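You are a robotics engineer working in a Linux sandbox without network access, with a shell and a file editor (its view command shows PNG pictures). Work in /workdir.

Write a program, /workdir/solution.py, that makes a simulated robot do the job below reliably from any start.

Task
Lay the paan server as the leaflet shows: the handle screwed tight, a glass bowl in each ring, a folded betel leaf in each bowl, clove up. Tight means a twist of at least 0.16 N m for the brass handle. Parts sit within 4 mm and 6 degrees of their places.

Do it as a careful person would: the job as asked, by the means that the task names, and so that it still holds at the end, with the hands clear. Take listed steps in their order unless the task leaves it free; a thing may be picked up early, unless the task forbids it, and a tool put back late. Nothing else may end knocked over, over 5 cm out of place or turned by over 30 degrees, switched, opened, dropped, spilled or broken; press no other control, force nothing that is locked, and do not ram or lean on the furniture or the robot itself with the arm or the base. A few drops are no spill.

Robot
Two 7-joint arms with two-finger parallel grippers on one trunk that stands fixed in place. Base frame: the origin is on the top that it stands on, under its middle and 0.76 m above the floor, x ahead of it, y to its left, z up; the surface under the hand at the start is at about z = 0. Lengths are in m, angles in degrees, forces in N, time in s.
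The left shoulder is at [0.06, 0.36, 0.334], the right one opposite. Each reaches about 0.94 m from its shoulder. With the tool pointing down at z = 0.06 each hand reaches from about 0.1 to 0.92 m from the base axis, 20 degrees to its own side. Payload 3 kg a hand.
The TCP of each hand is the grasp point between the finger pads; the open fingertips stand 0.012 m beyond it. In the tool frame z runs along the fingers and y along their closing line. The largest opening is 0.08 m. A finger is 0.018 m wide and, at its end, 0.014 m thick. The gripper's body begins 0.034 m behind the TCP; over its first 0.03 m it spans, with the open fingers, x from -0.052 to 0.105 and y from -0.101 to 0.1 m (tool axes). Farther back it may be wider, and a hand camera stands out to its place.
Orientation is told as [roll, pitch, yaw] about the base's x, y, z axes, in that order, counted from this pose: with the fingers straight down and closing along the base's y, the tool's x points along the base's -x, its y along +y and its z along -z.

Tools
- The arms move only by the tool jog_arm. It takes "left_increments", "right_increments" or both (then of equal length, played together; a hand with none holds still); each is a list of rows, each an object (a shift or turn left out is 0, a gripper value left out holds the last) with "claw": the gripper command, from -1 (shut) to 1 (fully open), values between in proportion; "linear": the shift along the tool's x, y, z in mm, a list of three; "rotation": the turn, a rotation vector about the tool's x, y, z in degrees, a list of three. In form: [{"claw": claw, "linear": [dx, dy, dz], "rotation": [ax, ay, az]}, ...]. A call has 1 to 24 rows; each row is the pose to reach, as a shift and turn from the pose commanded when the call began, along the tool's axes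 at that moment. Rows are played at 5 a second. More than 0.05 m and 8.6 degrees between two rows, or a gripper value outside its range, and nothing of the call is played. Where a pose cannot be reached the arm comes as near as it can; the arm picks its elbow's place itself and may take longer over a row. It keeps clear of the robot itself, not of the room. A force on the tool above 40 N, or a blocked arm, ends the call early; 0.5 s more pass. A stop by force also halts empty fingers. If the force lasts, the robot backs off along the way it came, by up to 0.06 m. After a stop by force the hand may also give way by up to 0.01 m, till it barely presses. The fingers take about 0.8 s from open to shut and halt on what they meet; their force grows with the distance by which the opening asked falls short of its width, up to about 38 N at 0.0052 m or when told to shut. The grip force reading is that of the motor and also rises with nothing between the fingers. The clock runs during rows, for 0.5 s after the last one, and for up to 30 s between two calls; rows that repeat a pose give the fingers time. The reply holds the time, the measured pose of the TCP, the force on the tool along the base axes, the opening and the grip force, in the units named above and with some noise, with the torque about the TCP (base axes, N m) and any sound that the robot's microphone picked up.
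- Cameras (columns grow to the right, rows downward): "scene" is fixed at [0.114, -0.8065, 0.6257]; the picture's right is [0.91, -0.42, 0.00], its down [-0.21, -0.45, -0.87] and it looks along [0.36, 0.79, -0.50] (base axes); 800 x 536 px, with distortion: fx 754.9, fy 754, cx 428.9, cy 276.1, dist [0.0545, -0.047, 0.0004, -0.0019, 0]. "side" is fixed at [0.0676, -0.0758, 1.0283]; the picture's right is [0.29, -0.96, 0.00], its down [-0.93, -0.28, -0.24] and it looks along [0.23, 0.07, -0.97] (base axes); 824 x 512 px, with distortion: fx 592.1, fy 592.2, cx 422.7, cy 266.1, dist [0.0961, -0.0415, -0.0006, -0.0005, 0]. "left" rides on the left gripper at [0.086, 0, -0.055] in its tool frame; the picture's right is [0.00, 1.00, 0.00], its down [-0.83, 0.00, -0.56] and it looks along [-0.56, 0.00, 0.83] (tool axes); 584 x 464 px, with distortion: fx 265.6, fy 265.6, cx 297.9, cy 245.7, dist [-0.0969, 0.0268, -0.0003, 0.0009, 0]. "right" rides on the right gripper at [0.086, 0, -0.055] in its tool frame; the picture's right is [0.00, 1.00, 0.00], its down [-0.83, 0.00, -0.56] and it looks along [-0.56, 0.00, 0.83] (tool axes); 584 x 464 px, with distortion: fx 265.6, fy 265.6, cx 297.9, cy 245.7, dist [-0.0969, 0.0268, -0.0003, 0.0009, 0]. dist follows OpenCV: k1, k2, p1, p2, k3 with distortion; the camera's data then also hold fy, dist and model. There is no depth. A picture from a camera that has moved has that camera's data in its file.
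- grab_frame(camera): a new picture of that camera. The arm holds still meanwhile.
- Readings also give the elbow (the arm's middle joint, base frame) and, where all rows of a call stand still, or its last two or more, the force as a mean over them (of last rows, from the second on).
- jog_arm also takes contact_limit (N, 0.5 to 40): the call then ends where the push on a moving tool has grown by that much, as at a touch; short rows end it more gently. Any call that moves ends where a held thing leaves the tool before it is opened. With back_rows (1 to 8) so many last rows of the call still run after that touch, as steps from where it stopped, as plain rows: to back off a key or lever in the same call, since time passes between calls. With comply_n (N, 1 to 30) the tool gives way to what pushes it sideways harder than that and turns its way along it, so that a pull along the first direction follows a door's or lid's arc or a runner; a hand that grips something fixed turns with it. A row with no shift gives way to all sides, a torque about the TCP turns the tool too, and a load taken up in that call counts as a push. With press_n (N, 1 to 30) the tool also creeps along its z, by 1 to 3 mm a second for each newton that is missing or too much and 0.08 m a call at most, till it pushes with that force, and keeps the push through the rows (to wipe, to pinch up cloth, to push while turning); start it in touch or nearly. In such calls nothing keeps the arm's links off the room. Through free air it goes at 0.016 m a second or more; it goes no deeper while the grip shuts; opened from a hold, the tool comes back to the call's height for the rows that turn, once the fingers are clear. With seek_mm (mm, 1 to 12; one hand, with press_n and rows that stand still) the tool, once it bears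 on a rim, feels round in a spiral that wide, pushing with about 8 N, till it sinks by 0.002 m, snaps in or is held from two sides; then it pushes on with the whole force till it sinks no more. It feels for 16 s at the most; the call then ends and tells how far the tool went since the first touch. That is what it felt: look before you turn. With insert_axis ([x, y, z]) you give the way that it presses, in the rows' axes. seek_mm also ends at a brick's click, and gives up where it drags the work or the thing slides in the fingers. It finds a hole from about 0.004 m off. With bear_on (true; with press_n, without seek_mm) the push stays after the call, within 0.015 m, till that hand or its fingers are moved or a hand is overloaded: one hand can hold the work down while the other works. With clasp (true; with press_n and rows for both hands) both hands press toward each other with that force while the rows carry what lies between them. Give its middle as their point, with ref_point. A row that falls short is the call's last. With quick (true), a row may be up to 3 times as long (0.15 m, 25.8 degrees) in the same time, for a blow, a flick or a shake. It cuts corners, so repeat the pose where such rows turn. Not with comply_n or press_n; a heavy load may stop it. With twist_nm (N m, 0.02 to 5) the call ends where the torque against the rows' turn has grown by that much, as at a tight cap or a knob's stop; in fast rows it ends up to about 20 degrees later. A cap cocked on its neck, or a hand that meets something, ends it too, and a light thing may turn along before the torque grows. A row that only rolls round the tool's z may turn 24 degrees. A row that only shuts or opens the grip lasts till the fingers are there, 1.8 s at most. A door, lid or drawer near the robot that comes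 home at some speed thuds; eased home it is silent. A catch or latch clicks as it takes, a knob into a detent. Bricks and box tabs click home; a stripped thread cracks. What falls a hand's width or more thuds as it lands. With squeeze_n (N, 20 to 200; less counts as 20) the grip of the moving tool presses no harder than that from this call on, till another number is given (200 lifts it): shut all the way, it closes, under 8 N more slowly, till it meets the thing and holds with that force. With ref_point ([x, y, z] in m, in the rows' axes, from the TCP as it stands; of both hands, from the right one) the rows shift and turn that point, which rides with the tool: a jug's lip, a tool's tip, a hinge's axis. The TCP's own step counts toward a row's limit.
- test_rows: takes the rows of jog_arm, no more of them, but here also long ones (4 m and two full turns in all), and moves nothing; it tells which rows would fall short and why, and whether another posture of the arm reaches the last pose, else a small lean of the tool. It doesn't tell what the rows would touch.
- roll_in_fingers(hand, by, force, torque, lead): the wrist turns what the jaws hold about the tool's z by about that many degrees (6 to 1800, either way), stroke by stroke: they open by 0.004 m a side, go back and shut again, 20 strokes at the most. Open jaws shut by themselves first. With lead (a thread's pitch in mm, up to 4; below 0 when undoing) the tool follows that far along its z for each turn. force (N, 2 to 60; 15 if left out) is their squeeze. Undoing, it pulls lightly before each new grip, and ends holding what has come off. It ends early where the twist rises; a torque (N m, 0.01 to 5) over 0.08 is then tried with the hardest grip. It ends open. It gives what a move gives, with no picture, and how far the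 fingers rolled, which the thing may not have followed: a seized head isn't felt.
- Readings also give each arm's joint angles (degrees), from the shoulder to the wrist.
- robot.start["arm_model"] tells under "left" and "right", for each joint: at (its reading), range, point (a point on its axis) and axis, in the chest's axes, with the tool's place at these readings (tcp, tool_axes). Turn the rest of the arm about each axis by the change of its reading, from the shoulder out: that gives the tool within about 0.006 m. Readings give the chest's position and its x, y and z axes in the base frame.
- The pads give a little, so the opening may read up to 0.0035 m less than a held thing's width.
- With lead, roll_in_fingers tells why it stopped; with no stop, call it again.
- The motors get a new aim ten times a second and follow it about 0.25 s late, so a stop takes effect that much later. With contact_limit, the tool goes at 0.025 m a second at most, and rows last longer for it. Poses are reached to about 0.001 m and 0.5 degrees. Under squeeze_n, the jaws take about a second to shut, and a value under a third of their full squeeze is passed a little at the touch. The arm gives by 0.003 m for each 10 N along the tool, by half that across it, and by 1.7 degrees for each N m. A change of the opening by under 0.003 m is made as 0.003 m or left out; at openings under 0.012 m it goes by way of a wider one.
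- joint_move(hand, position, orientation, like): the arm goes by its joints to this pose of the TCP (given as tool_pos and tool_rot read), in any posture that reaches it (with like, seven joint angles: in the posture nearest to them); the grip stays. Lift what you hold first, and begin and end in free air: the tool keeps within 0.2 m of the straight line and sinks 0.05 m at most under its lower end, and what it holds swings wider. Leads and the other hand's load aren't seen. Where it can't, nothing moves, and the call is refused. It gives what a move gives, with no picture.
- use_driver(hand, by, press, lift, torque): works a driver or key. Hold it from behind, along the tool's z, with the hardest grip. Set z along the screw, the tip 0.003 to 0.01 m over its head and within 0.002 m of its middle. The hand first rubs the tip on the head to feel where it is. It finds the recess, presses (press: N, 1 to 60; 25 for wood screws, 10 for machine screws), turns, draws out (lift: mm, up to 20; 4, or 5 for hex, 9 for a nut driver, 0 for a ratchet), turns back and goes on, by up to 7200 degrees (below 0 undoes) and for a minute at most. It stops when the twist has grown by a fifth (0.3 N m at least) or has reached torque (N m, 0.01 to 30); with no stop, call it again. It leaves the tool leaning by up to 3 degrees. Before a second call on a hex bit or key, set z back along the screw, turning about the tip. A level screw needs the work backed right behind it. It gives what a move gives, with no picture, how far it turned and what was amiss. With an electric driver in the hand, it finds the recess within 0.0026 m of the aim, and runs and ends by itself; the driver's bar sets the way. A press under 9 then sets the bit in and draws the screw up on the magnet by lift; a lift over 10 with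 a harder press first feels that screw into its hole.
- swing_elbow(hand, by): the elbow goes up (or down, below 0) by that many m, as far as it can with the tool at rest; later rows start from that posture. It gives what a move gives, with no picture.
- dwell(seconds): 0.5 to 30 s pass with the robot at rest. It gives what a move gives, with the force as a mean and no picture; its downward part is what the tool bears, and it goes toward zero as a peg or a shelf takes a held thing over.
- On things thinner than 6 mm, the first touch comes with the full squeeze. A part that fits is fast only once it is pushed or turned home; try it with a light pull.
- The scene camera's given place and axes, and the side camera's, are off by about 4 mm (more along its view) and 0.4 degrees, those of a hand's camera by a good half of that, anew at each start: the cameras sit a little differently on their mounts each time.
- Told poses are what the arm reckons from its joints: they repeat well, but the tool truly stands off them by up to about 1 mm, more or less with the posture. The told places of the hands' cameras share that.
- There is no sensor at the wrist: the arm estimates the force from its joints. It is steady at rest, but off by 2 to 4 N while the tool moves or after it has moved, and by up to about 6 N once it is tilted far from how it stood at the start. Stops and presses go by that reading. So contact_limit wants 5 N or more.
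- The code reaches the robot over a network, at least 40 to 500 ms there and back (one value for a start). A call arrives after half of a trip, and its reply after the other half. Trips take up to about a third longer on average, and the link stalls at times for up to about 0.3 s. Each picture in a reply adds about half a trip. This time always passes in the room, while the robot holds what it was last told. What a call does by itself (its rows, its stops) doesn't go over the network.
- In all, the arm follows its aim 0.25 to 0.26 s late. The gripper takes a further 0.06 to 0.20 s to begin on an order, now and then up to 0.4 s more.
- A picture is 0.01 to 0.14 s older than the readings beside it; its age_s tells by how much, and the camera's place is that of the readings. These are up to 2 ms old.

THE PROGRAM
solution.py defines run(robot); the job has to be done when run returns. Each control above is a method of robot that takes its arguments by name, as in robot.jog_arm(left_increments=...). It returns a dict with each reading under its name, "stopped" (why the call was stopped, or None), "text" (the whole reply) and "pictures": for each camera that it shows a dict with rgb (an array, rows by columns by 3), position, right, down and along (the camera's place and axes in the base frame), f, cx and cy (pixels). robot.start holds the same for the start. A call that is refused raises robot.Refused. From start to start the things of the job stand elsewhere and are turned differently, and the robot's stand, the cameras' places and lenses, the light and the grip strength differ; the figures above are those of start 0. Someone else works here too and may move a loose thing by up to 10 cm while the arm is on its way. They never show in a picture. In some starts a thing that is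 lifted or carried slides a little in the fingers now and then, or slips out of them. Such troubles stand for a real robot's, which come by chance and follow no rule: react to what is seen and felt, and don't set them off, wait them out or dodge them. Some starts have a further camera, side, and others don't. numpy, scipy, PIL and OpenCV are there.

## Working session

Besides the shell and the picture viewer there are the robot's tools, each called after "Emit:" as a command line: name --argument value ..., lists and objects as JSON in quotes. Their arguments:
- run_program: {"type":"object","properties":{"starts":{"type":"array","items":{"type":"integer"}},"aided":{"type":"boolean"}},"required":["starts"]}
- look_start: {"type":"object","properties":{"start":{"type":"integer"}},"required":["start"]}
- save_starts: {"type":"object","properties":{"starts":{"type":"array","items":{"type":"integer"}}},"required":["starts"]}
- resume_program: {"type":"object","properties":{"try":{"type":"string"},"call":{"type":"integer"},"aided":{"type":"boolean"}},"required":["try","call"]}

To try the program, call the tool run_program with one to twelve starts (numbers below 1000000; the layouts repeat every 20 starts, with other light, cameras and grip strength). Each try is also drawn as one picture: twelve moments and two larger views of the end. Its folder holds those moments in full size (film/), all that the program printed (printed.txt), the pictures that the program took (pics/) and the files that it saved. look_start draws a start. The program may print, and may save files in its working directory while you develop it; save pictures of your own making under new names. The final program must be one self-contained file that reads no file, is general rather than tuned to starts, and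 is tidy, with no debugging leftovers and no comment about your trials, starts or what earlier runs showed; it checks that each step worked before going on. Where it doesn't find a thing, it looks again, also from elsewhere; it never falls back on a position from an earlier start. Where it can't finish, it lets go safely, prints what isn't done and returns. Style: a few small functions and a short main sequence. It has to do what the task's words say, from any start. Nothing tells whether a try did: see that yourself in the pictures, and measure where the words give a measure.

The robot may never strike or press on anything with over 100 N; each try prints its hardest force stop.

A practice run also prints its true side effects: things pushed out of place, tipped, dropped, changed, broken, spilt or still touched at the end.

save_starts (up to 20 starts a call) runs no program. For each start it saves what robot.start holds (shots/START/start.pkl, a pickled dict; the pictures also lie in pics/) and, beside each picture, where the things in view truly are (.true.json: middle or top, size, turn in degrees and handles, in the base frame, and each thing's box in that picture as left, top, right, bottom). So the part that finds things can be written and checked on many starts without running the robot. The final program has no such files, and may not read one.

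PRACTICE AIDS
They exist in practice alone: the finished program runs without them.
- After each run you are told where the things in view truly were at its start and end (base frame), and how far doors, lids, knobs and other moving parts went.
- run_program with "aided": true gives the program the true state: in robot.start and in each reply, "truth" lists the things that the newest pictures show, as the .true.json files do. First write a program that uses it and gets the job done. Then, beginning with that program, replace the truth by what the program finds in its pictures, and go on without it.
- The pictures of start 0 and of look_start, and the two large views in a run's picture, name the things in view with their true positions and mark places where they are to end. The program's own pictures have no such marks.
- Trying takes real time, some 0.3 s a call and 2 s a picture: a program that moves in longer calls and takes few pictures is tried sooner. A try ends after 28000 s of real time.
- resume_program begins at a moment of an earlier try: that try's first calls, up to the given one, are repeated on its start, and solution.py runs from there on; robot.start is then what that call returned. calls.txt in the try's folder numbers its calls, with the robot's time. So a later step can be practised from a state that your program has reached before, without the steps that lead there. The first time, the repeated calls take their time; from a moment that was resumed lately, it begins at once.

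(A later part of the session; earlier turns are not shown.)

```bash
cd /workdir && cat src/b_view.py src/b_see.py
```

```text
# ---------------------------------------------------------------- pictures

class View:
    """A picture from a hand's camera, with maps of its brass, its green and what the hand hides."""

    def __init__(self, picture, arm):
        self.arm, self.tool = arm, arm.pose
        axes = Rotation.from_matrix(np.c_[picture["right"], picture["down"], picture["along"]])
        self.told = frame(picture["position"], axes.as_matrix())
        self.focal = np.array([picture["f"], picture.get("fy", picture["f"])])
        self.middle = np.array([picture["cx"], picture["cy"]])
        self.distortion = np.array(picture.get("dist", np.zeros(5)), float)
        rgb = cv2.GaussianBlur(picture["rgb"].astype(np.float32), (0, 0), 0.6)
        red, green, blue = cv2.split(rgb / self.cast(rgb))
        bright = np.maximum(red, green) + 12
        warm, yellow = (red - green) / bright, (green - blue) / bright
        hue, strength = np.degrees(np.arctan2(warm, yellow)), np.hypot(warm, yellow)
        self.shade = np.log(green + 20)
        self.green = np.clip((-warm - 0.25 * np.abs(yellow)) / 0.17, 0, 1)
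        self.brass = np.clip((strength - 0.08) / 0.26, 0, 1) * np.exp(-((hue - 23) / 17) ** 4)
        self.free = np.ones(rgb.shape[:2], np.float32)
        for side in (-1, 1):
            for piece in finger(arm.opening):
                self.paint(self.free, carried(self.tool, piece * [1, side, 1]), 0)
        self.free[int(self.project(carried(self.tool, [0.02, 0, -0.034]))[1]):] = 0
        self.free = cv2.erode(self.free, np.ones((11, 11)), borderValue=0)

    @staticmethod
    def cast(rgb):
        """The tint that the picture gives to grey things."""
        colours = rgb[::4, ::4].reshape(-1, 3) + 1
        colours = colours / colours.mean(1, keepdims=True)
        tint = np.median(rgb[-12:].reshape(-1, 3) + 1, 0)
        tint /= tint.mean()
        for _ in range(4):
            weights = np.exp(-((colours - tint) ** 2).sum(1) / 0.005) + 1e-9
            tint = np.average(colours, 0, weights)
        return tint.astype(np.float32)

    @property
    def pose(self):
        return self.told @ self.arm.mount

    def project(self, points):
        pose = self.pose
        local = (np.asarray(points) - pose[:3, 3]) @ pose[:3, :3]
        x, y = np.moveaxis(np.clip(local[..., :2] / np.maximum(local[..., 2:], 1e-3), -3, 3), -1, 0)
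        k1, k2, p1, p2, k3 = self.distortion
        r = x * x + y * y
        gain = 1 + r * (k1 + r * (k2 + r * k3)) + 2 * (p1 * y + p2 * x)
        gain = np.where(r < 2.5, gain, 1)
        return np.stack([x * gain + p2 * r, y * gain + p1 * r], -1) * self.focal + self.middle

    def on_level(self, pixels, height):
        """Where the rays through these pixels meet a level."""
        plain = (np.reshape(pixels, (-1, 1, 2)) - self.middle) / self.focal
        plain = cv2.undistortPoints(plain, np.eye(3), self.distortion)[:, 0]
        pose = self.pose
        rays = np.c_[plain, np.ones(len(plain))] @ pose[:3, :3].T
        return pose[:3, 3] + rays * (height - pose[2, 3]) / np.minimum(rays[:, 2:], -1e-3)

    def sample(self, image, pixels):
        pixels = np.asarray(pixels, np.float32)
        rows = pixels.reshape(-1, pixels.shape[-2], 2)
        return cv2.remap(image, rows, None, cv2.INTER_LINEAR).reshape(pixels.shape[:-1])

    def shows(self, points):
        return self.sample(self.free, self.project(points)) > 0.99

    def scale(self, point):
        """Pixels for each metre at that place."""
        return self.focal[0] / max((point - self.pose[:3, 3]) @ self.pose[:3, 2], 0.02)

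    def paint(self, image, points, value):
        cv2.fillConvexPoly(image, cv2.convexHull(np.rint(self.project(points)).astype(np.int32)), value)

    def without(self, server):
        """The same view with the server's own brass left out, so that the handle stands clear of it."""
        other = copy.copy(self)
        other.free = self.free.copy()
        other.paint(other.free, carried(server, circle(0.016, RING_FOOT)), 0)
        for ring in SERVER.pieces:
            for foot, top in zip(*np.split(self.project(carried(server, ring)).astype(int), 2)):
                cv2.line(other.free, foot.tolist(), top.tolist(), 0, 10)
        return other


# ---------------------------------------------------------------- fitting shapes to pictures

UPRIGHT = (30, 30, 0, 0, 0, 30)  # how far a pose may be off: in mm along, in degrees about x, y, z
LYING = (30, 30, 8, 15, 15, 40)
Fit = namedtuple("Fit", "pose match")


def square_to(loop):
    """Unit vectors across a closed line of pixels."""
    across = (np.roll(loop, -1, 0) - np.roll(loop, 1, 0))[:, ::-1] * [1, -1]
    return across / (np.linalg.norm(across, axis=1, keepdims=True) + 1e-9)


def outline(view, shape, pose, count=60):
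    """The shape's points on its visible silhouette, their pixels and the ways out from there."""
    covered, parts = np.zeros_like(view.free), []
    for piece in shape.pieces:
        pixels = view.project(carried(pose, piece))
        order = cv2.convexHull(pixels.astype(np.float32), returnPoints=False)[:, 0]
        loop = np.c_[piece, pixels][np.r_[order, order[0]]]
        walked = np.r_[0, np.cumsum(np.linalg.norm(np.diff(loop[:, 3:], axis=0), axis=1))]
        stops = np.linspace(0, walked[-1], count, endpoint=False)
        even = np.array([np.interp(stops, walked, column) for column in loop.T]).T
        parts.append(np.c_[even, square_to(even[:, 3:])])
        view.paint(covered, carried(pose, piece), 1)
    points, pixels, out = np.split(np.vstack(parts), [3, 5], 1)
    keep = (view.sample(covered, pixels + 2.5 * out) < 0.5) & (view.sample(view.free, pixels) > 0.99)
    return points[keep], pixels[keep], out[keep]


def edges(view, shape, pose, reach):
    """Pair the silhouette with the places near it where the shape's colour ends."""
    points, pixels, out = outline(view, shape, pose)
    if not len(points):
        return points, pixels, out, np.zeros(0, bool)
    span = 3 + reach * view.scale(carried(pose, points.mean(0)))
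    steps = np.arange(-span - 2, span + 2, 0.5)
    lines = pixels[:, None] + steps[:, None] * out[:, None]
    colour, shade = view.sample(getattr(view, shape.colour), lines), view.sample(view.shade, lines)
    fall = np.maximum(colour[:, :-8] - colour[:, 8:], 0)
    sharp = np.abs(shade[:, 3:-5] - shade[:, 5:-3]) + np.maximum(colour[:, 3:-5] - colour[:, 5:-3], 0)
    steps = steps[4:-4]
    weights = (fall * sharp * np.exp(-0.5 * (steps / span) ** 2)) ** 2 + 1e-12
    weights *= np.abs(steps - steps[weights.argmax(1), None]) <= 1.5
    shift = weights @ steps / weights.sum(1)
    return points, pixels + shift[:, None] * out, out, (weights * fall).sum(1) > 0.25 * weights.sum(1)


def rim_edges(view, shape, pose, reach):
    """Pair a glass rim with the thin dark line near it."""
    points = shape.pieces[0]
    pixels = view.project(carried(pose, points))
    out, scale = square_to(pixels), np.array([view.scale(point) for point in carried(pose, points)])
    steps = np.arange(-reach - 0.005, reach + 0.005, 0.0004)
    lines = pixels[:, None] + steps[:, None] * (scale[:, None] * out)[:, None]
    by_hand = carried(inverse(view.tool) @ pose, points)
    free = (view.sample(view.free, pixels) > 0.99) | np.all(np.abs(by_hand - [0.03, 0, 0]) < [0.018, 0.04, 0.03], 1)
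    shade = view.sample(view.shade, lines)
    free &= view.sample(view.brass, lines).min(1) < 0.6
    dark = np.tanh(8 * (shade[:, :-12] - shade[:, 6:-6])) + np.tanh(8 * (shade[:, 12:] - shade[:, 6:-6]))
    dark = ndimage.gaussian_filter(dark * free[:, None], (2.5, 1), mode=("wrap", "nearest"))
    best = np.argmax(dark * np.exp(-0.3 * (steps[6:-6] / steps[-7]) ** 2), 1)
    rows = np.arange(len(points))
    return [column[free] for column in (points, lines[rows, best + 6], out, dark[rows, best] > 0.5)]


def fit(views, shape, guess, slack, reach=0.006, calibrate=False):
    """Move a shape till its silhouette suits the pictures; on request, also the camera's mount."""
    arm, pair = views[0].arm, rim_edges if shape.colour == BOWL.colour else edges
    slack = np.r_[slack, 0.5, np.array([2.5, 2.5, 3.5, 0.3, 0.3, 0.3]) * calibrate]
    values, loose = np.zeros(13), slack > 0

    def misses(unknown):
        values[loose] = unknown
        if calibrate:
            arm.mount = nudge(values[7:])
        pose = guess @ nudge(values[:6])
        return np.concatenate([np.where(found, ((view.project(carried(pose, points)) - pixels) * out)
                                        .sum(1) - values[6], 9)
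                               for view, (points, pixels, out, found) in zip(views, pairs)])

    def cost(unknown):
        miss = misses(unknown)
        return np.r_[miss / (1 + (miss / softness) ** 2) ** 0.35, 2 * unknown / slack[loose]]

    for part, softness in ((1, 6), (0.7, 3), (0.4, 1.5), (0.15, 1), (0.05, 0.7)):
        pairs = [pair(view, shape, guess @ nudge(values[:6]), reach * part) for view in views]
        left = misses(least_squares(cost, values[loose], max_nfev=8).x)
    return Fit(guess @ nudge(values[:6]), (np.abs(left) < 1.5).sum() / max(len(left), 20))


# ---------------------------------------------------------------- finding things

class Chart:
    """A level square of the table, onto which pictures are laid."""

    def __init__(self, middle, half, cell):
        steps = np.arange(-int(half / cell), int(half / cell) + 1) * cell
        self.middle, self.cell = np.asarray(middle)[:2], cell
        self.places = np.dstack(np.meshgrid(steps, steps, indexing="ij")) + self.middle

    def of(self, view, image, height):
        points = np.dstack([self.places, np.full(self.places.shape[:2], height)])
        return view.sample(image, view.project(points))

    def blend(self, views, images, height):
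        total = sum(self.of(view, image * view.free, height) for view, image in zip(views, images))
        return total / np.maximum(sum(self.of(view, view.free, height) for view in views), 1)

    def peaks(self, score, within, floor, spacing, most):
        """The best places and their scores, each well away from the others."""
        score, found = score * (np.linalg.norm(self.places - self.middle, axis=2) < within), []
        while len(found) < most and score.max() > floor:
            place = self.places[np.unravel_index(score.argmax(), score.shape)]
            found.append((place, score.max()))
            score[np.linalg.norm(self.places - place, axis=2) < spacing] = floor
        return found


def find_brass(views, shape, core, beside, stances, slack, near, within):
    """Fit a shape wherever its core points fall on brass and the points beside it do not."""
    chart, layers, guesses = Chart(near, within + 0.11, 0.003), {}, []
    weights = np.r_[np.full(len(core), 1 / len(core)), np.full(len(beside), -1 / len(beside))]
    for stance in stances:
        probes, score = carried(stance, np.r_[core, beside]), 0
        for height in set(probes[:, 2].round(2)):
            if height not in layers:
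                layers[height] = chart.blend(views, [view.brass for view in views], height)
            on_level = weights * (probes[:, 2].round(2) == height)
            stencil = np.histogram2d(*probes[:, :2].T, np.arange(-45.5, 46) * chart.cell, weights=on_level)[0]
            score = score + cv2.filter2D(layers[height], -1, stencil, borderType=cv2.BORDER_CONSTANT)
        guesses += [(value, frame([*place, 0]) @ stance)
                    for place, value in chart.peaks(score, within, 0.15, 0.03, 3)]
    guesses.sort(key=lambda guess: -guess[0])
    return best_of(fit(views, shape, guess, slack) for _, guess in guesses[:3])


def best_of(fits):
    return max(fits, key=lambda found: found.match, default=Fit(None, 0))


def find_server(views, near, within):
    """The server, known by its three brass rings."""
    core, inside, outside = (np.vstack([carried(seat, circle(radius, 0.012, 60))
                                        for seat in ring_seats(np.eye(4))]) for radius in (0.041, 0.025, 0.055))
    stances = [frame(axes=turn(yaw)) for yaw in range(-60, 60, 5)]
    return find_brass(views, SERVER, core, np.r_[inside, outside], stances, UPRIGHT, near, within)


def find_handle(views, near, within):
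    """The handle, standing or else lying."""
    core = np.outer([0.005, 0.012, 0.04, 0.06, 0.08, 0.104, 0.11, 0.118], [0, 0, 1])
    beside = np.r_[core + [0, 0.027, 0], core - [0, 0.027, 0]]
    standing = [frame([0, 0, BOARD_TOP]), frame([0, 0, HANDLE_SEAT])]
    found = find_brass(views, HANDLE, core, beside, standing, (30, 30, 4, 1, 1, 0), near, within)
    if found.match > 0.6:
        return found
    lying = [frame([0, 0, 0.02], turn(yaw, 90)) @ frame([0, 0, -0.06]) for yaw in range(0, 360, 8)]
    return best_of([found, find_brass(views, HANDLE, core, beside, lying, (10, 30, 30, 20, 10, 0), near, within)])


def grain(shade):
    """The way that edges and dark lines run at each cell, as a complex number of twice that angle."""
    smooth = cv2.GaussianBlur(shade, (0, 0), 0.8)
    down, across = np.gradient(smooth - cv2.GaussianBlur(shade, (0, 0), 3))
    xx, yy, xy = (cv2.Sobel(smooth, -1, *order) / 4 for order in ((0, 2), (2, 0), (1, 1)))
    edge, line = (down + 1j * across) ** 2, xx - yy + 2j * xy
    dark = np.clip((xx + yy) / (np.abs(line) + 1e-6), 0, 1)
    return edge / (np.abs(edge) + 0.012 ** 2) + dark * line / (np.abs(line) + 0.015)


def find_rims(views, radius, foot, tall, near, least):
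    """Upright vessels of that size on that level, known by a rim that shows all the way round."""
    chart, height = Chart(near, 0.5, 0.0012), foot + tall
    offsets = Chart((0, 0), radius + 0.003, chart.cell).places @ [1, 1j]
    band = np.clip(2 - np.abs(np.abs(offsets) - radius) / 0.001, 0, 1)
    band = band / band.sum() * np.exp(-2j * np.angle(offsets))
    seen = [chart.of(view, view.free, height) for view in views]
    ways = sum(free * grain(chart.of(view, view.shade, height)) for view, free in zip(views, seen))
    ways /= np.maximum(sum(seen), len(views) ** 0.5)
    sectors = [signal.fftconvolve(ways, 4 * band * np.maximum(np.cos(np.angle(offsets) - way), 0) ** 2, "same")
               for way in np.arange(8) * np.pi / 4]
    peaks = chart.peaks(np.sort(np.real(sectors), 0)[:5].mean(0), 0.44, least, 1.8 * radius, 7)
    return [Fit(frame([*place, foot]), score) for place, score in peaks]


def fit_leaf(views, guess):
    """A leaf near that pose. If it is about level, it lies flat on one of the known surfaces."""
    found = best_of(fit(views, LEAF, guess @ frame(axes=turn(yaw)), LYING, 0.01) for yaw in (0, 40, -40))
    if tilt(found.pose) > 12:
        return found
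    x, y, z = carried(found.pose, [0, 0, 0.012]) - [0, 0, 0.013]
    level = min(LEVELS, key=lambda height: abs(height - z))
    return fit(views, LEAF, frame([x, y, level], turn(bearing(found.pose[:, 0]))), UPRIGHT)


def find_leaves(views, near, within):
    """Fit a folded leaf to each green patch of about its size."""
    chart = Chart(near, within + 0.04, 0.002)
    radii = np.linalg.norm(Chart((0, 0), 0.04, chart.cell).places, axis=2)
    core, beside = radii < 0.017, (radii > 0.03) & (radii < 0.04)
    green = chart.blend(views, [view.green for view in views], 0.025)
    score = cv2.filter2D(green, -1, core / core.sum() - beside / beside.sum())
    return [fit_leaf(views, frame([*place, BOARD_TOP])) for place, _ in chart.peaks(score, within, 0.55, 0.03, 7)]


def shows_leaf(view, leaf):
    """Whether the picture is green where a leaf at that pose has its body."""
    points = carried(leaf, LEAF.pieces[0] * 0.6)
    green = view.sample(view.green, view.project(points))[view.shows(points)] > 0.3
    return green.sum() > 0.6 * len(green)


def shows_clove(views, leaf):
    """Whether a dull spot stands out of the green where a leaf that is the right way up has its clove."""
    for view in views:
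        spots = view.project(carried(leaf, lathe((0.001, CLOVE_HEAD), (0.002, CLOVE_HEAD), count=12)))
        around = view.project(carried(leaf, circle(0.008, LEAF_TOP)))
        dull = view.sample(view.shade, spots) < np.median(view.sample(view.shade, around)) + 0.25
        if np.mean(dull & (view.sample(view.green, spots) < 0.4)) > 0.2:
            return True
    return False


def find_stand(views, server):
    """How far ahead the leaflet's stand begins: its plain lower margin ends the cloth's pattern."""
    chart = Chart(server[:2, 3] + [0.26, -0.06], 0.13, 0.002)
    busy = [np.abs(np.gradient(chart.of(view, view.shade, 0.005), axis=1)) for view in views]
    seen = [chart.of(view, view.free, 0.005) for view in views]
    busy = np.sum(np.minimum(busy, 0.06) * seen, (0, 2)) / (np.sum(seen, (0, 2)) + 1)
    drop = [busy[row - 10:row].mean() / (busy[row:row + 6].mean() + 0.005) for row in range(10, len(busy) - 25)]
    return chart.places[10 + np.argmax(drop), 0, 0]


def find_held(view, shape, grip, slack):
    """A part between the fingers, where it may have slid or swung since the tool had that pose on it."""
    held = shape._replace(pieces=[carried(inverse(grip), piece) for piece in shape.pieces])
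    found = fit([view], held, view.tool, slack, 0.004)
    for slide, swing in [(0.8, 0), (1.7, 0), (0.3, 2), (0.3, -2), (1, 4.5), (1, -4.5)]:
        if found.match < 0.8:
            guess = view.tool @ nudge(np.multiply([0, 0, slide, 0, swing, 0], slack))
            slipped = fit([view], held, guess, slack, 0.004)
            found = slipped if slipped.match > found.match + 0.08 else found
    return found._replace(pose=found.pose @ inverse(grip))
```

```bash
cd /workdir && cat src/c_arm.py src/d_plan.py
```

```text
# ---------------------------------------------------------------- the arms

class Arm:
    """One arm with its gripper and camera."""

    def __init__(self, robot, hand):
        self.robot, self.hand = robot, hand
        self.side = 1 if hand == "left" else -1
        self.shoulder = np.add(robot.start["chest position"],
                               robot.start["arm_model"][hand]["point"][0])
        self.rest = tool([0.34, 0.62 * self.side, 0.36], 20 * self.side)
        self.mount, self.calibrated = np.eye(4), False
        self.read(robot.start)

    def read(self, reply):
        roll, pitch, yaw = reply[self.hand + "_tool_rot"]
        self.pose = tool(reply[self.hand + "_tool_pos"], yaw, pitch, roll)
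        self.opening = reply[self.hand + "_grip_width"]
        self.squeeze = reply[self.hand + "_grasp_force"]
        self.joints = reply[self.hand + "_joint angles"]

    def call(self, name, **arguments):
        reply = getattr(self.robot, name)(**arguments)
        self.read(reply)
        return reply

    def look(self):
        picture = self.robot.grab_frame(camera=self.hand)["pictures"][self.hand]
        return View(picture, self)

    def polar(self, pose):
        """Bearing, radius and height about the shoulder, and the wrist's turn from mid range."""
        offset = pose[:2, 3] - self.shoulder[:2]
        twist = wrap(bearing(pose[:, 1]) - 90 - bearing(offset) + 45 * self.side)
        return np.array([bearing(offset), np.linalg.norm(offset), pose[2, 3], twist])

    def strain(self, pose):
        """0 for a pose well within the arm's reach, 1 at its limit."""
        along = pose[:3, 2]
        flange = pose[:3, 3] - 0.207 * along - self.shoulder
        axial = flange @ along
        stretch = np.hypot(np.linalg.norm(flange - axial * along) - 0.088, axial)
        return max(0.0, (0.29 - stretch) / 0.06, (stretch - 0.63) / 0.07, (abs(self.polar(pose)[3]) - 125) / 30)

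    def hull(self, pose):
        """Points over the hand and the wrist, without the fingers."""
        flange = carried(pose, [0, 0, -0.207])
        inward = np.cross(pose[:3, 2], np.cross(self.shoulder - flange, pose[:3, 2]))
        return np.r_[carried(pose, HAND), WRIST + flange + 0.088 * inward / np.linalg.norm(inward)]

    def posts(self):
        """What the other hand has to keep clear of while this arm rests: its foot, column and shoulder."""
        across = turn(bearing(self.rest[:3, 3] - self.shoulder) + 90)[:, 0]
        return [(*self.shoulder[:2], 0, 0.103, 0.168), (*self.shoulder, 0.075, 0.35)] + [
            (*self.shoulder + side * out * across, 0.07, half)
            for side in (1, -1) for out, half in ((0.07, 0.08), (0.045, 0.13))]

    def path(self, poses, step=0.035, angle=7.0):
        """Short steps through the poses, round the shoulder and within the wrist's range."""
        steps = []
        for a, b in zip(poses, poses[1:]):
            first, change = self.polar(a), self.polar(b) - self.polar(a)
            swing = change[0] + change[3]
            lean = Rotation.from_matrix((turn(swing) @ a[:3, :3]).T @ b[:3, :3]).as_rotvec()
            arc = np.radians(change[0]) * (first[1] + max(change[1], 0))
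            count = int(max(np.linalg.norm([arc, change[1], change[2]]) / step,
                            (abs(swing) + np.degrees(np.linalg.norm(lean))) / angle) + 0.999)
            for part in np.arange(1, count + 1) / max(count, 1):
                around, radius, height, _ = first + part * change
                place = turn(around) @ [radius, 0, height] + self.shoulder * [1, 1, 0]
                axes = turn(part * swing) @ a[:3, :3] @ cv2.Rodrigues(part * lean)[0]
                steps.append(frame(place, axes))
        return steps

    def rows(self, poses, opening=None):
        rows, rotation = [], np.zeros(3)
        for pose in poses:
            step = inverse(self.pose) @ pose
            rotation, before = Rotation.from_matrix(step[:3, :3]).as_rotvec(degrees=True), rotation
            if np.linalg.norm(rotation - before) > 180:  # go on past half a turn
                rotation *= 1 - 360 / np.linalg.norm(rotation)
            rows.append({"linear": (1000 * step[:3, 3]).tolist(), "rotation": rotation.tolist()})
            if opening is not None:
                rows[-1]["claw"] = float(np.clip(opening / 0.04 - 1, -1, 1))
        return {self.hand + "_increments": rows}

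    def reaches(self, *poses):
        steps = self.path([self.pose, *poses], 0.15, 45)
        if len(steps) > 24:
            steps = self.path([self.pose, *poses], 0.4, 100)[:24]
        try:
            return not steps or "short" not in self.robot.test_rows(**self.rows(steps))["text"]
        except self.robot.Refused:
            return False

    def jog(self, steps, opening=None, **options):
        """Play the steps. Gives the reason if the arm did not get to their end.

        A light grip on a soft thing can pass for its loss, so that stop counts only once the fingers have shut.
        """
        for _ in range(12):
            if not steps:
                return None
            stopped = self.call("jog_arm", **self.rows(steps[:24], opening), **options)["stopped"]
            if stopped and "left the tool" in stopped and self.opening > SHUT:
                steps = steps[np.argmin([np.dot(gap(self.pose, step), [1, 0.003]) for step in steps[:24]]):]
            elif stopped or not close(self.pose, steps[:24][-1], 0.012, 5):
                return stopped or "out of reach"
            else:
                steps = steps[24:]
        return "stopped again and again"

    def move(self, *poses, step=0.035, opening=None, **options):
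        """Go through the poses; not to arrive is a setback."""
        stopped = self.jog(self.path([self.pose, *poses], step) or poses[-1:], opening, **options)
        if stopped:
            raise Setback(f"the {self.hand} hand did not get there ({stopped})")
        if not close(self.pose, poses[-1], 0.002, 1):
            self.jog(poses[-1:])

    def feel(self, pose, enough=0.004):
        """Go slowly toward a pose nearby till something is touched; True if the tool got near enough.

        The force reading drifts, so a touch that comes too early has to be felt three times.
        """
        for _ in range(3):
            self.jog(self.path([self.pose, pose], 0.004), contact_limit=6)
            if close(self.pose, pose, enough, 3):
                return True
        return False

    def rise(self, height):
        """Go straight up or, where the robot itself is in the way, by a step forward."""
        low = at_least(self.pose, min(height, 0.11))
        corners = [frame([ahead, 0, 0]) @ low for ahead in (0, 0.05, 0.1)]
        ways = [[low, corner, at_least(corner, height)] for corner in corners]
        way = next((way for way in ways if self.reaches(*way)), ways[0])
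        self.jog(self.path([self.pose, *way], 0.015))

    def grip(self, opening):
        self.call("jog_arm", **{self.hand + "_increments": [{"claw": opening / 0.04 - 1}]})

    def take(self, opening):
        """Close the fingers to an opening, and anew while they halt before it without bearing."""
        for attempt in range(5):
            if attempt:
                self.grip(opening + 0.007)
            self.grip(opening - 0.00005 * attempt)
            self.call("dwell", seconds=0.6)
            if self.squeeze > 1.2 or self.opening < opening + 0.00045:
                return

    def straighten(self):
        """Bring the elbow of the resting arm upright again."""
        if abs(self.joints[2]) > 15:
            with contextlib.suppress(self.robot.Refused):
                self.call("joint_move", hand=self.hand, position=self.rest[:3, 3].tolist(),
                          orientation=[0, 0, 20 * self.side], like=[-43, -20, 0, 140, 0, 60, -23])


# ---------------------------------------------------------------- the table and the room to move

Plan = namedtuple("Plan", "cost arm pick put grip")


def cheapest(plans):
    return sorted(plans, key=lambda plan: plan.cost)


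class Part:
    """A handle, bowl or leaf: where it last lay and, while it is held, the tool's pose on it."""

    def __init__(self, kind, pose):
        self.kind, self.pose, self.lift = kind, pose, kind.lift
        self.grip = self.first_grip = None

    def posts(self, pose):
        return [(*carried(pose, [0, 0, height]), radius, half) for height, radius, half in self.kind.posts]

    def hull(self, pose):
        return np.vstack([lathe((radius, -half), (radius, half), count=16) + (x, y, z)
                          for x, y, z, radius, half in self.posts(pose)])


class Table:
    """What has been seen on the table."""

    def __init__(self, arms):
        self.fixtures = [(0.03, 0, 0, 0.06, 0.12)] + [post for arm in arms for post in arm.posts()]
        self.server, self.stand, self.parts, self.cups = None, np.inf, [], []

    def read(self, views):
        """Find everything anew in pictures that together show the table from above."""
        self.find_server(views)
        if self.stand == np.inf:
            self.stand = find_stand(views, self.server)
        middle = self.server[:2, 3]
        handles = [found for found in [find_handle(views, middle, 0.45)] if found.match > 0.55]
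        leaves = [found for found in find_leaves(views, middle, 0.45)
                  if found.match > 0.7 or apart(found.pose, self.server) < PLATE_RADIUS]
        bowls = [found for foot in (0, BOARD_TOP, PLATE_TOP)
                 for found in find_rims(views, RIM_RADIUS, foot, RIM_HEIGHT, middle, 0.36)]
        self.parts = []
        for kind, fits in ((HANDLES, handles), (LEAVES, leaves), (BOWLS, bowls)):
            for pose, _ in sorted(fits, key=lambda found: -found.match):
                if pose[0, 3] < self.stand and len(self.all(kind)) < 3 and not self.at(kind, pose):
                    self.parts.append(Part(kind, pose))
        self.cups = [pose for pose, _ in find_rims(views, CUP_RADIUS, 0, CUP_HEIGHT, middle, 0.45)
                     if apart(pose, self.server) > PLATE_RADIUS and not self.at(BOWLS, pose)]

    def find_server(self, views):
        found = find_server(views, (0.33, 0.03), 0.3)
        if found.match < 0.3:
            raise Setback("the server is not in sight")
        self.server = found.pose

    def all(self, kind):
        return [part for part in self.parts if part.kind is kind]

    def at(self, kind, place, within=0.03):
        return next((part for part in self.all(kind) if apart(part.pose, place) < within), None)

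    def posts(self, *skip):
        """The things in the way, as upright cylinders: middle, radius and half height."""
        posts = self.fixtures + [(*cup[:3, 3], CUP_RADIUS + 0.003, CUP_HEIGHT) for cup in self.cups]
        if self.server is not None:
            posts.append((*self.server[:3, 3], PLATE_RADIUS, RING_TOP))
        for part in self.parts:
            if part not in skip:
                posts += part.posts(part.pose)
        return np.array(posts)

    def around(self, part, pose):
        """The things in the way of a hand on a part at that pose; of a bowl that it lies in, only the rim."""
        bowl = self.at(BOWLS, pose)
        rim = carried(bowl.pose, circle(RIM_RADIUS, RIM_HEIGHT, 36)) if bowl and bowl is not part else []
        return np.vstack([self.posts(part, bowl), *[(*point, 0.002, 0.002) for point in rim]])

    def room(self, points, posts):
        """The least distance of the points from the posts and from the leaning leaflet."""
        offsets = points[:, None] - posts[:, :3]
        beside = np.hypot(offsets[..., 0], offsets[..., 1]) - posts[:, 3]
        over = np.abs(offsets[..., 2]) - posts[:, 4]
        stand = np.maximum(self.stand + 0.25 * points[:, 2] - points[:, 0], points[:, 2] - 0.28)
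        return min(np.maximum(beside, over).min(), stand.min())

    def cost(self, arm, poses, opening, posts):
        """How awkward the worst of the poses is for the arm; infinite if one does not fit."""
        strain = max(arm.strain(pose) for pose in poses)
        if strain > 1:
            return np.inf
        hand = np.vstack([arm.hull(pose) for pose in poses])
        fingers = np.vstack([carried(pose, finger_points(opening)) for pose in poses])
        room = min(self.room(np.r_[hand, fingers], posts), hand[:, 2].min() - 0.016, 4 * fingers[:, 2].min())
        low = max(0.0, BOARD_TOP + 0.002 - fingers[:, 2].min())
        return np.inf if room < 0.001 else 2 * strain ** 2 + 6 * max(0.0, 1 - room / 0.015) ** 2 + 300 * low

    def plans(self, arm, part, place, blocked):
        """The ways for an arm to take a part and set it in a place, leaving out grips that were blocked."""
        kind, plans = part.kind, []
        here, there = (self.around(part, pose) for pose in (part.pose, place))

        def ends(pose, grip, posts):
            for one in (pose @ frame(axes=turn(yaw)) @ grip for yaw in kind.turns):
                cost = self.cost(arm, [one, raised(one, HOVER)], kind.openings[0], posts)
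                if cost < np.inf:
                    yield cost, arm.polar(one)[3], one

        for grip, awkward, settle in kind.grips:
            picks = [end for end in ends(part.pose, grip, here)
                     if not any(close(end[2], pose, 0.006, 8) for pose in blocked)]
            for cost, last, put in picks and ends(place, settle @ grip, there):
                plans += cheapest(Plan(awkward + cost + more + (abs(first - last) + abs(first) / 3) / 250,
                                       arm, pick, put, grip) for more, first, pick in picks)[:1]
        return cheapest(plans)[:20]

    def easiest(self, plans, part):
        """The plans that have a clear way, each with that way; easy ones with a low way first."""
        queue = sorted((plan.cost, index, None) for index, plan in enumerate(plans))
        while queue:
            cost, index, way = heapq.heappop(queue)
            _, arm, pick, put, grip = plans[index]
            start, goal = raised(pick, min(LIFT, part.lift)), raised(put, part.lift)
            if way:
                yield plans[index], way
            elif way := next(self.routes(arm, start, goal, part, grip), None):
                heapq.heappush(queue, (cost + 30 * (way[0] - goal)[2, 3], index, way))

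    def routes(self, arm, start, goal, load=None, grip=None):
        """Clear ways to the goal, each by its corners: low ones with a load, else above everything."""
        posts, fingers = self.posts(load), finger_points(load.kind.openings[0] if load else 0.08)

        def room(pose):
            held = [load.hull(pose @ inverse(grip))] if load else []
            return self.room(np.vstack([arm.hull(pose), carried(pose, fingers), *held]), posts)

        if close(start, goal, 0.015, 8) or load and close(start, goal, 0.025, 180) and all(
                self.room(arm.hull(pose), posts) > 0.004 for pose in arm.path([start, goal], 0.01, 5)):
            yield [goal]
        lowest = max(start[2, 3], goal[2, 3]) if load else OVER_ALL
        needed = np.clip(min(room(at_least(end, lowest)) for end in (start, goal)) - 0.003, 0.005, 0.015)
        ways = [(at_least, []), (backed, [])] + [(at_least, [bend]) for bend in (self.bends(goal, grip) if load else ())]
        for height, (lifted, bend) in itertools.product(lowest + np.arange(0, 0.17, 0.02), ways):
            corners = [lifted(pose, height) for pose in (start, *bend, goal)]
            if all(room(pose) > needed and (not bend or arm.strain(pose) < 0.9)
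                   for spacing in (0.07, 0.012) for pose in arm.path(corners, spacing, 400 * spacing)[::-1]):
                yield corners + [goal]

    def bends(self, goal, grip):
        """Poses from which a load can come round the server's handle to its goal."""
        end = (goal @ inverse(grip))[:3, 3]
        outward = bearing(end - self.server[:3, 3])
        for swing, radius, side, follow in itertools.product((25, 55, 90), (0.095, 0.135), (1, -1), (0, 1)):
            place = self.server[:3, 3] + turn(outward + swing * side) @ [radius, 0, end[2]]
            yield frame(place, turn(swing * side * follow)) @ frame(-end) @ goal
```

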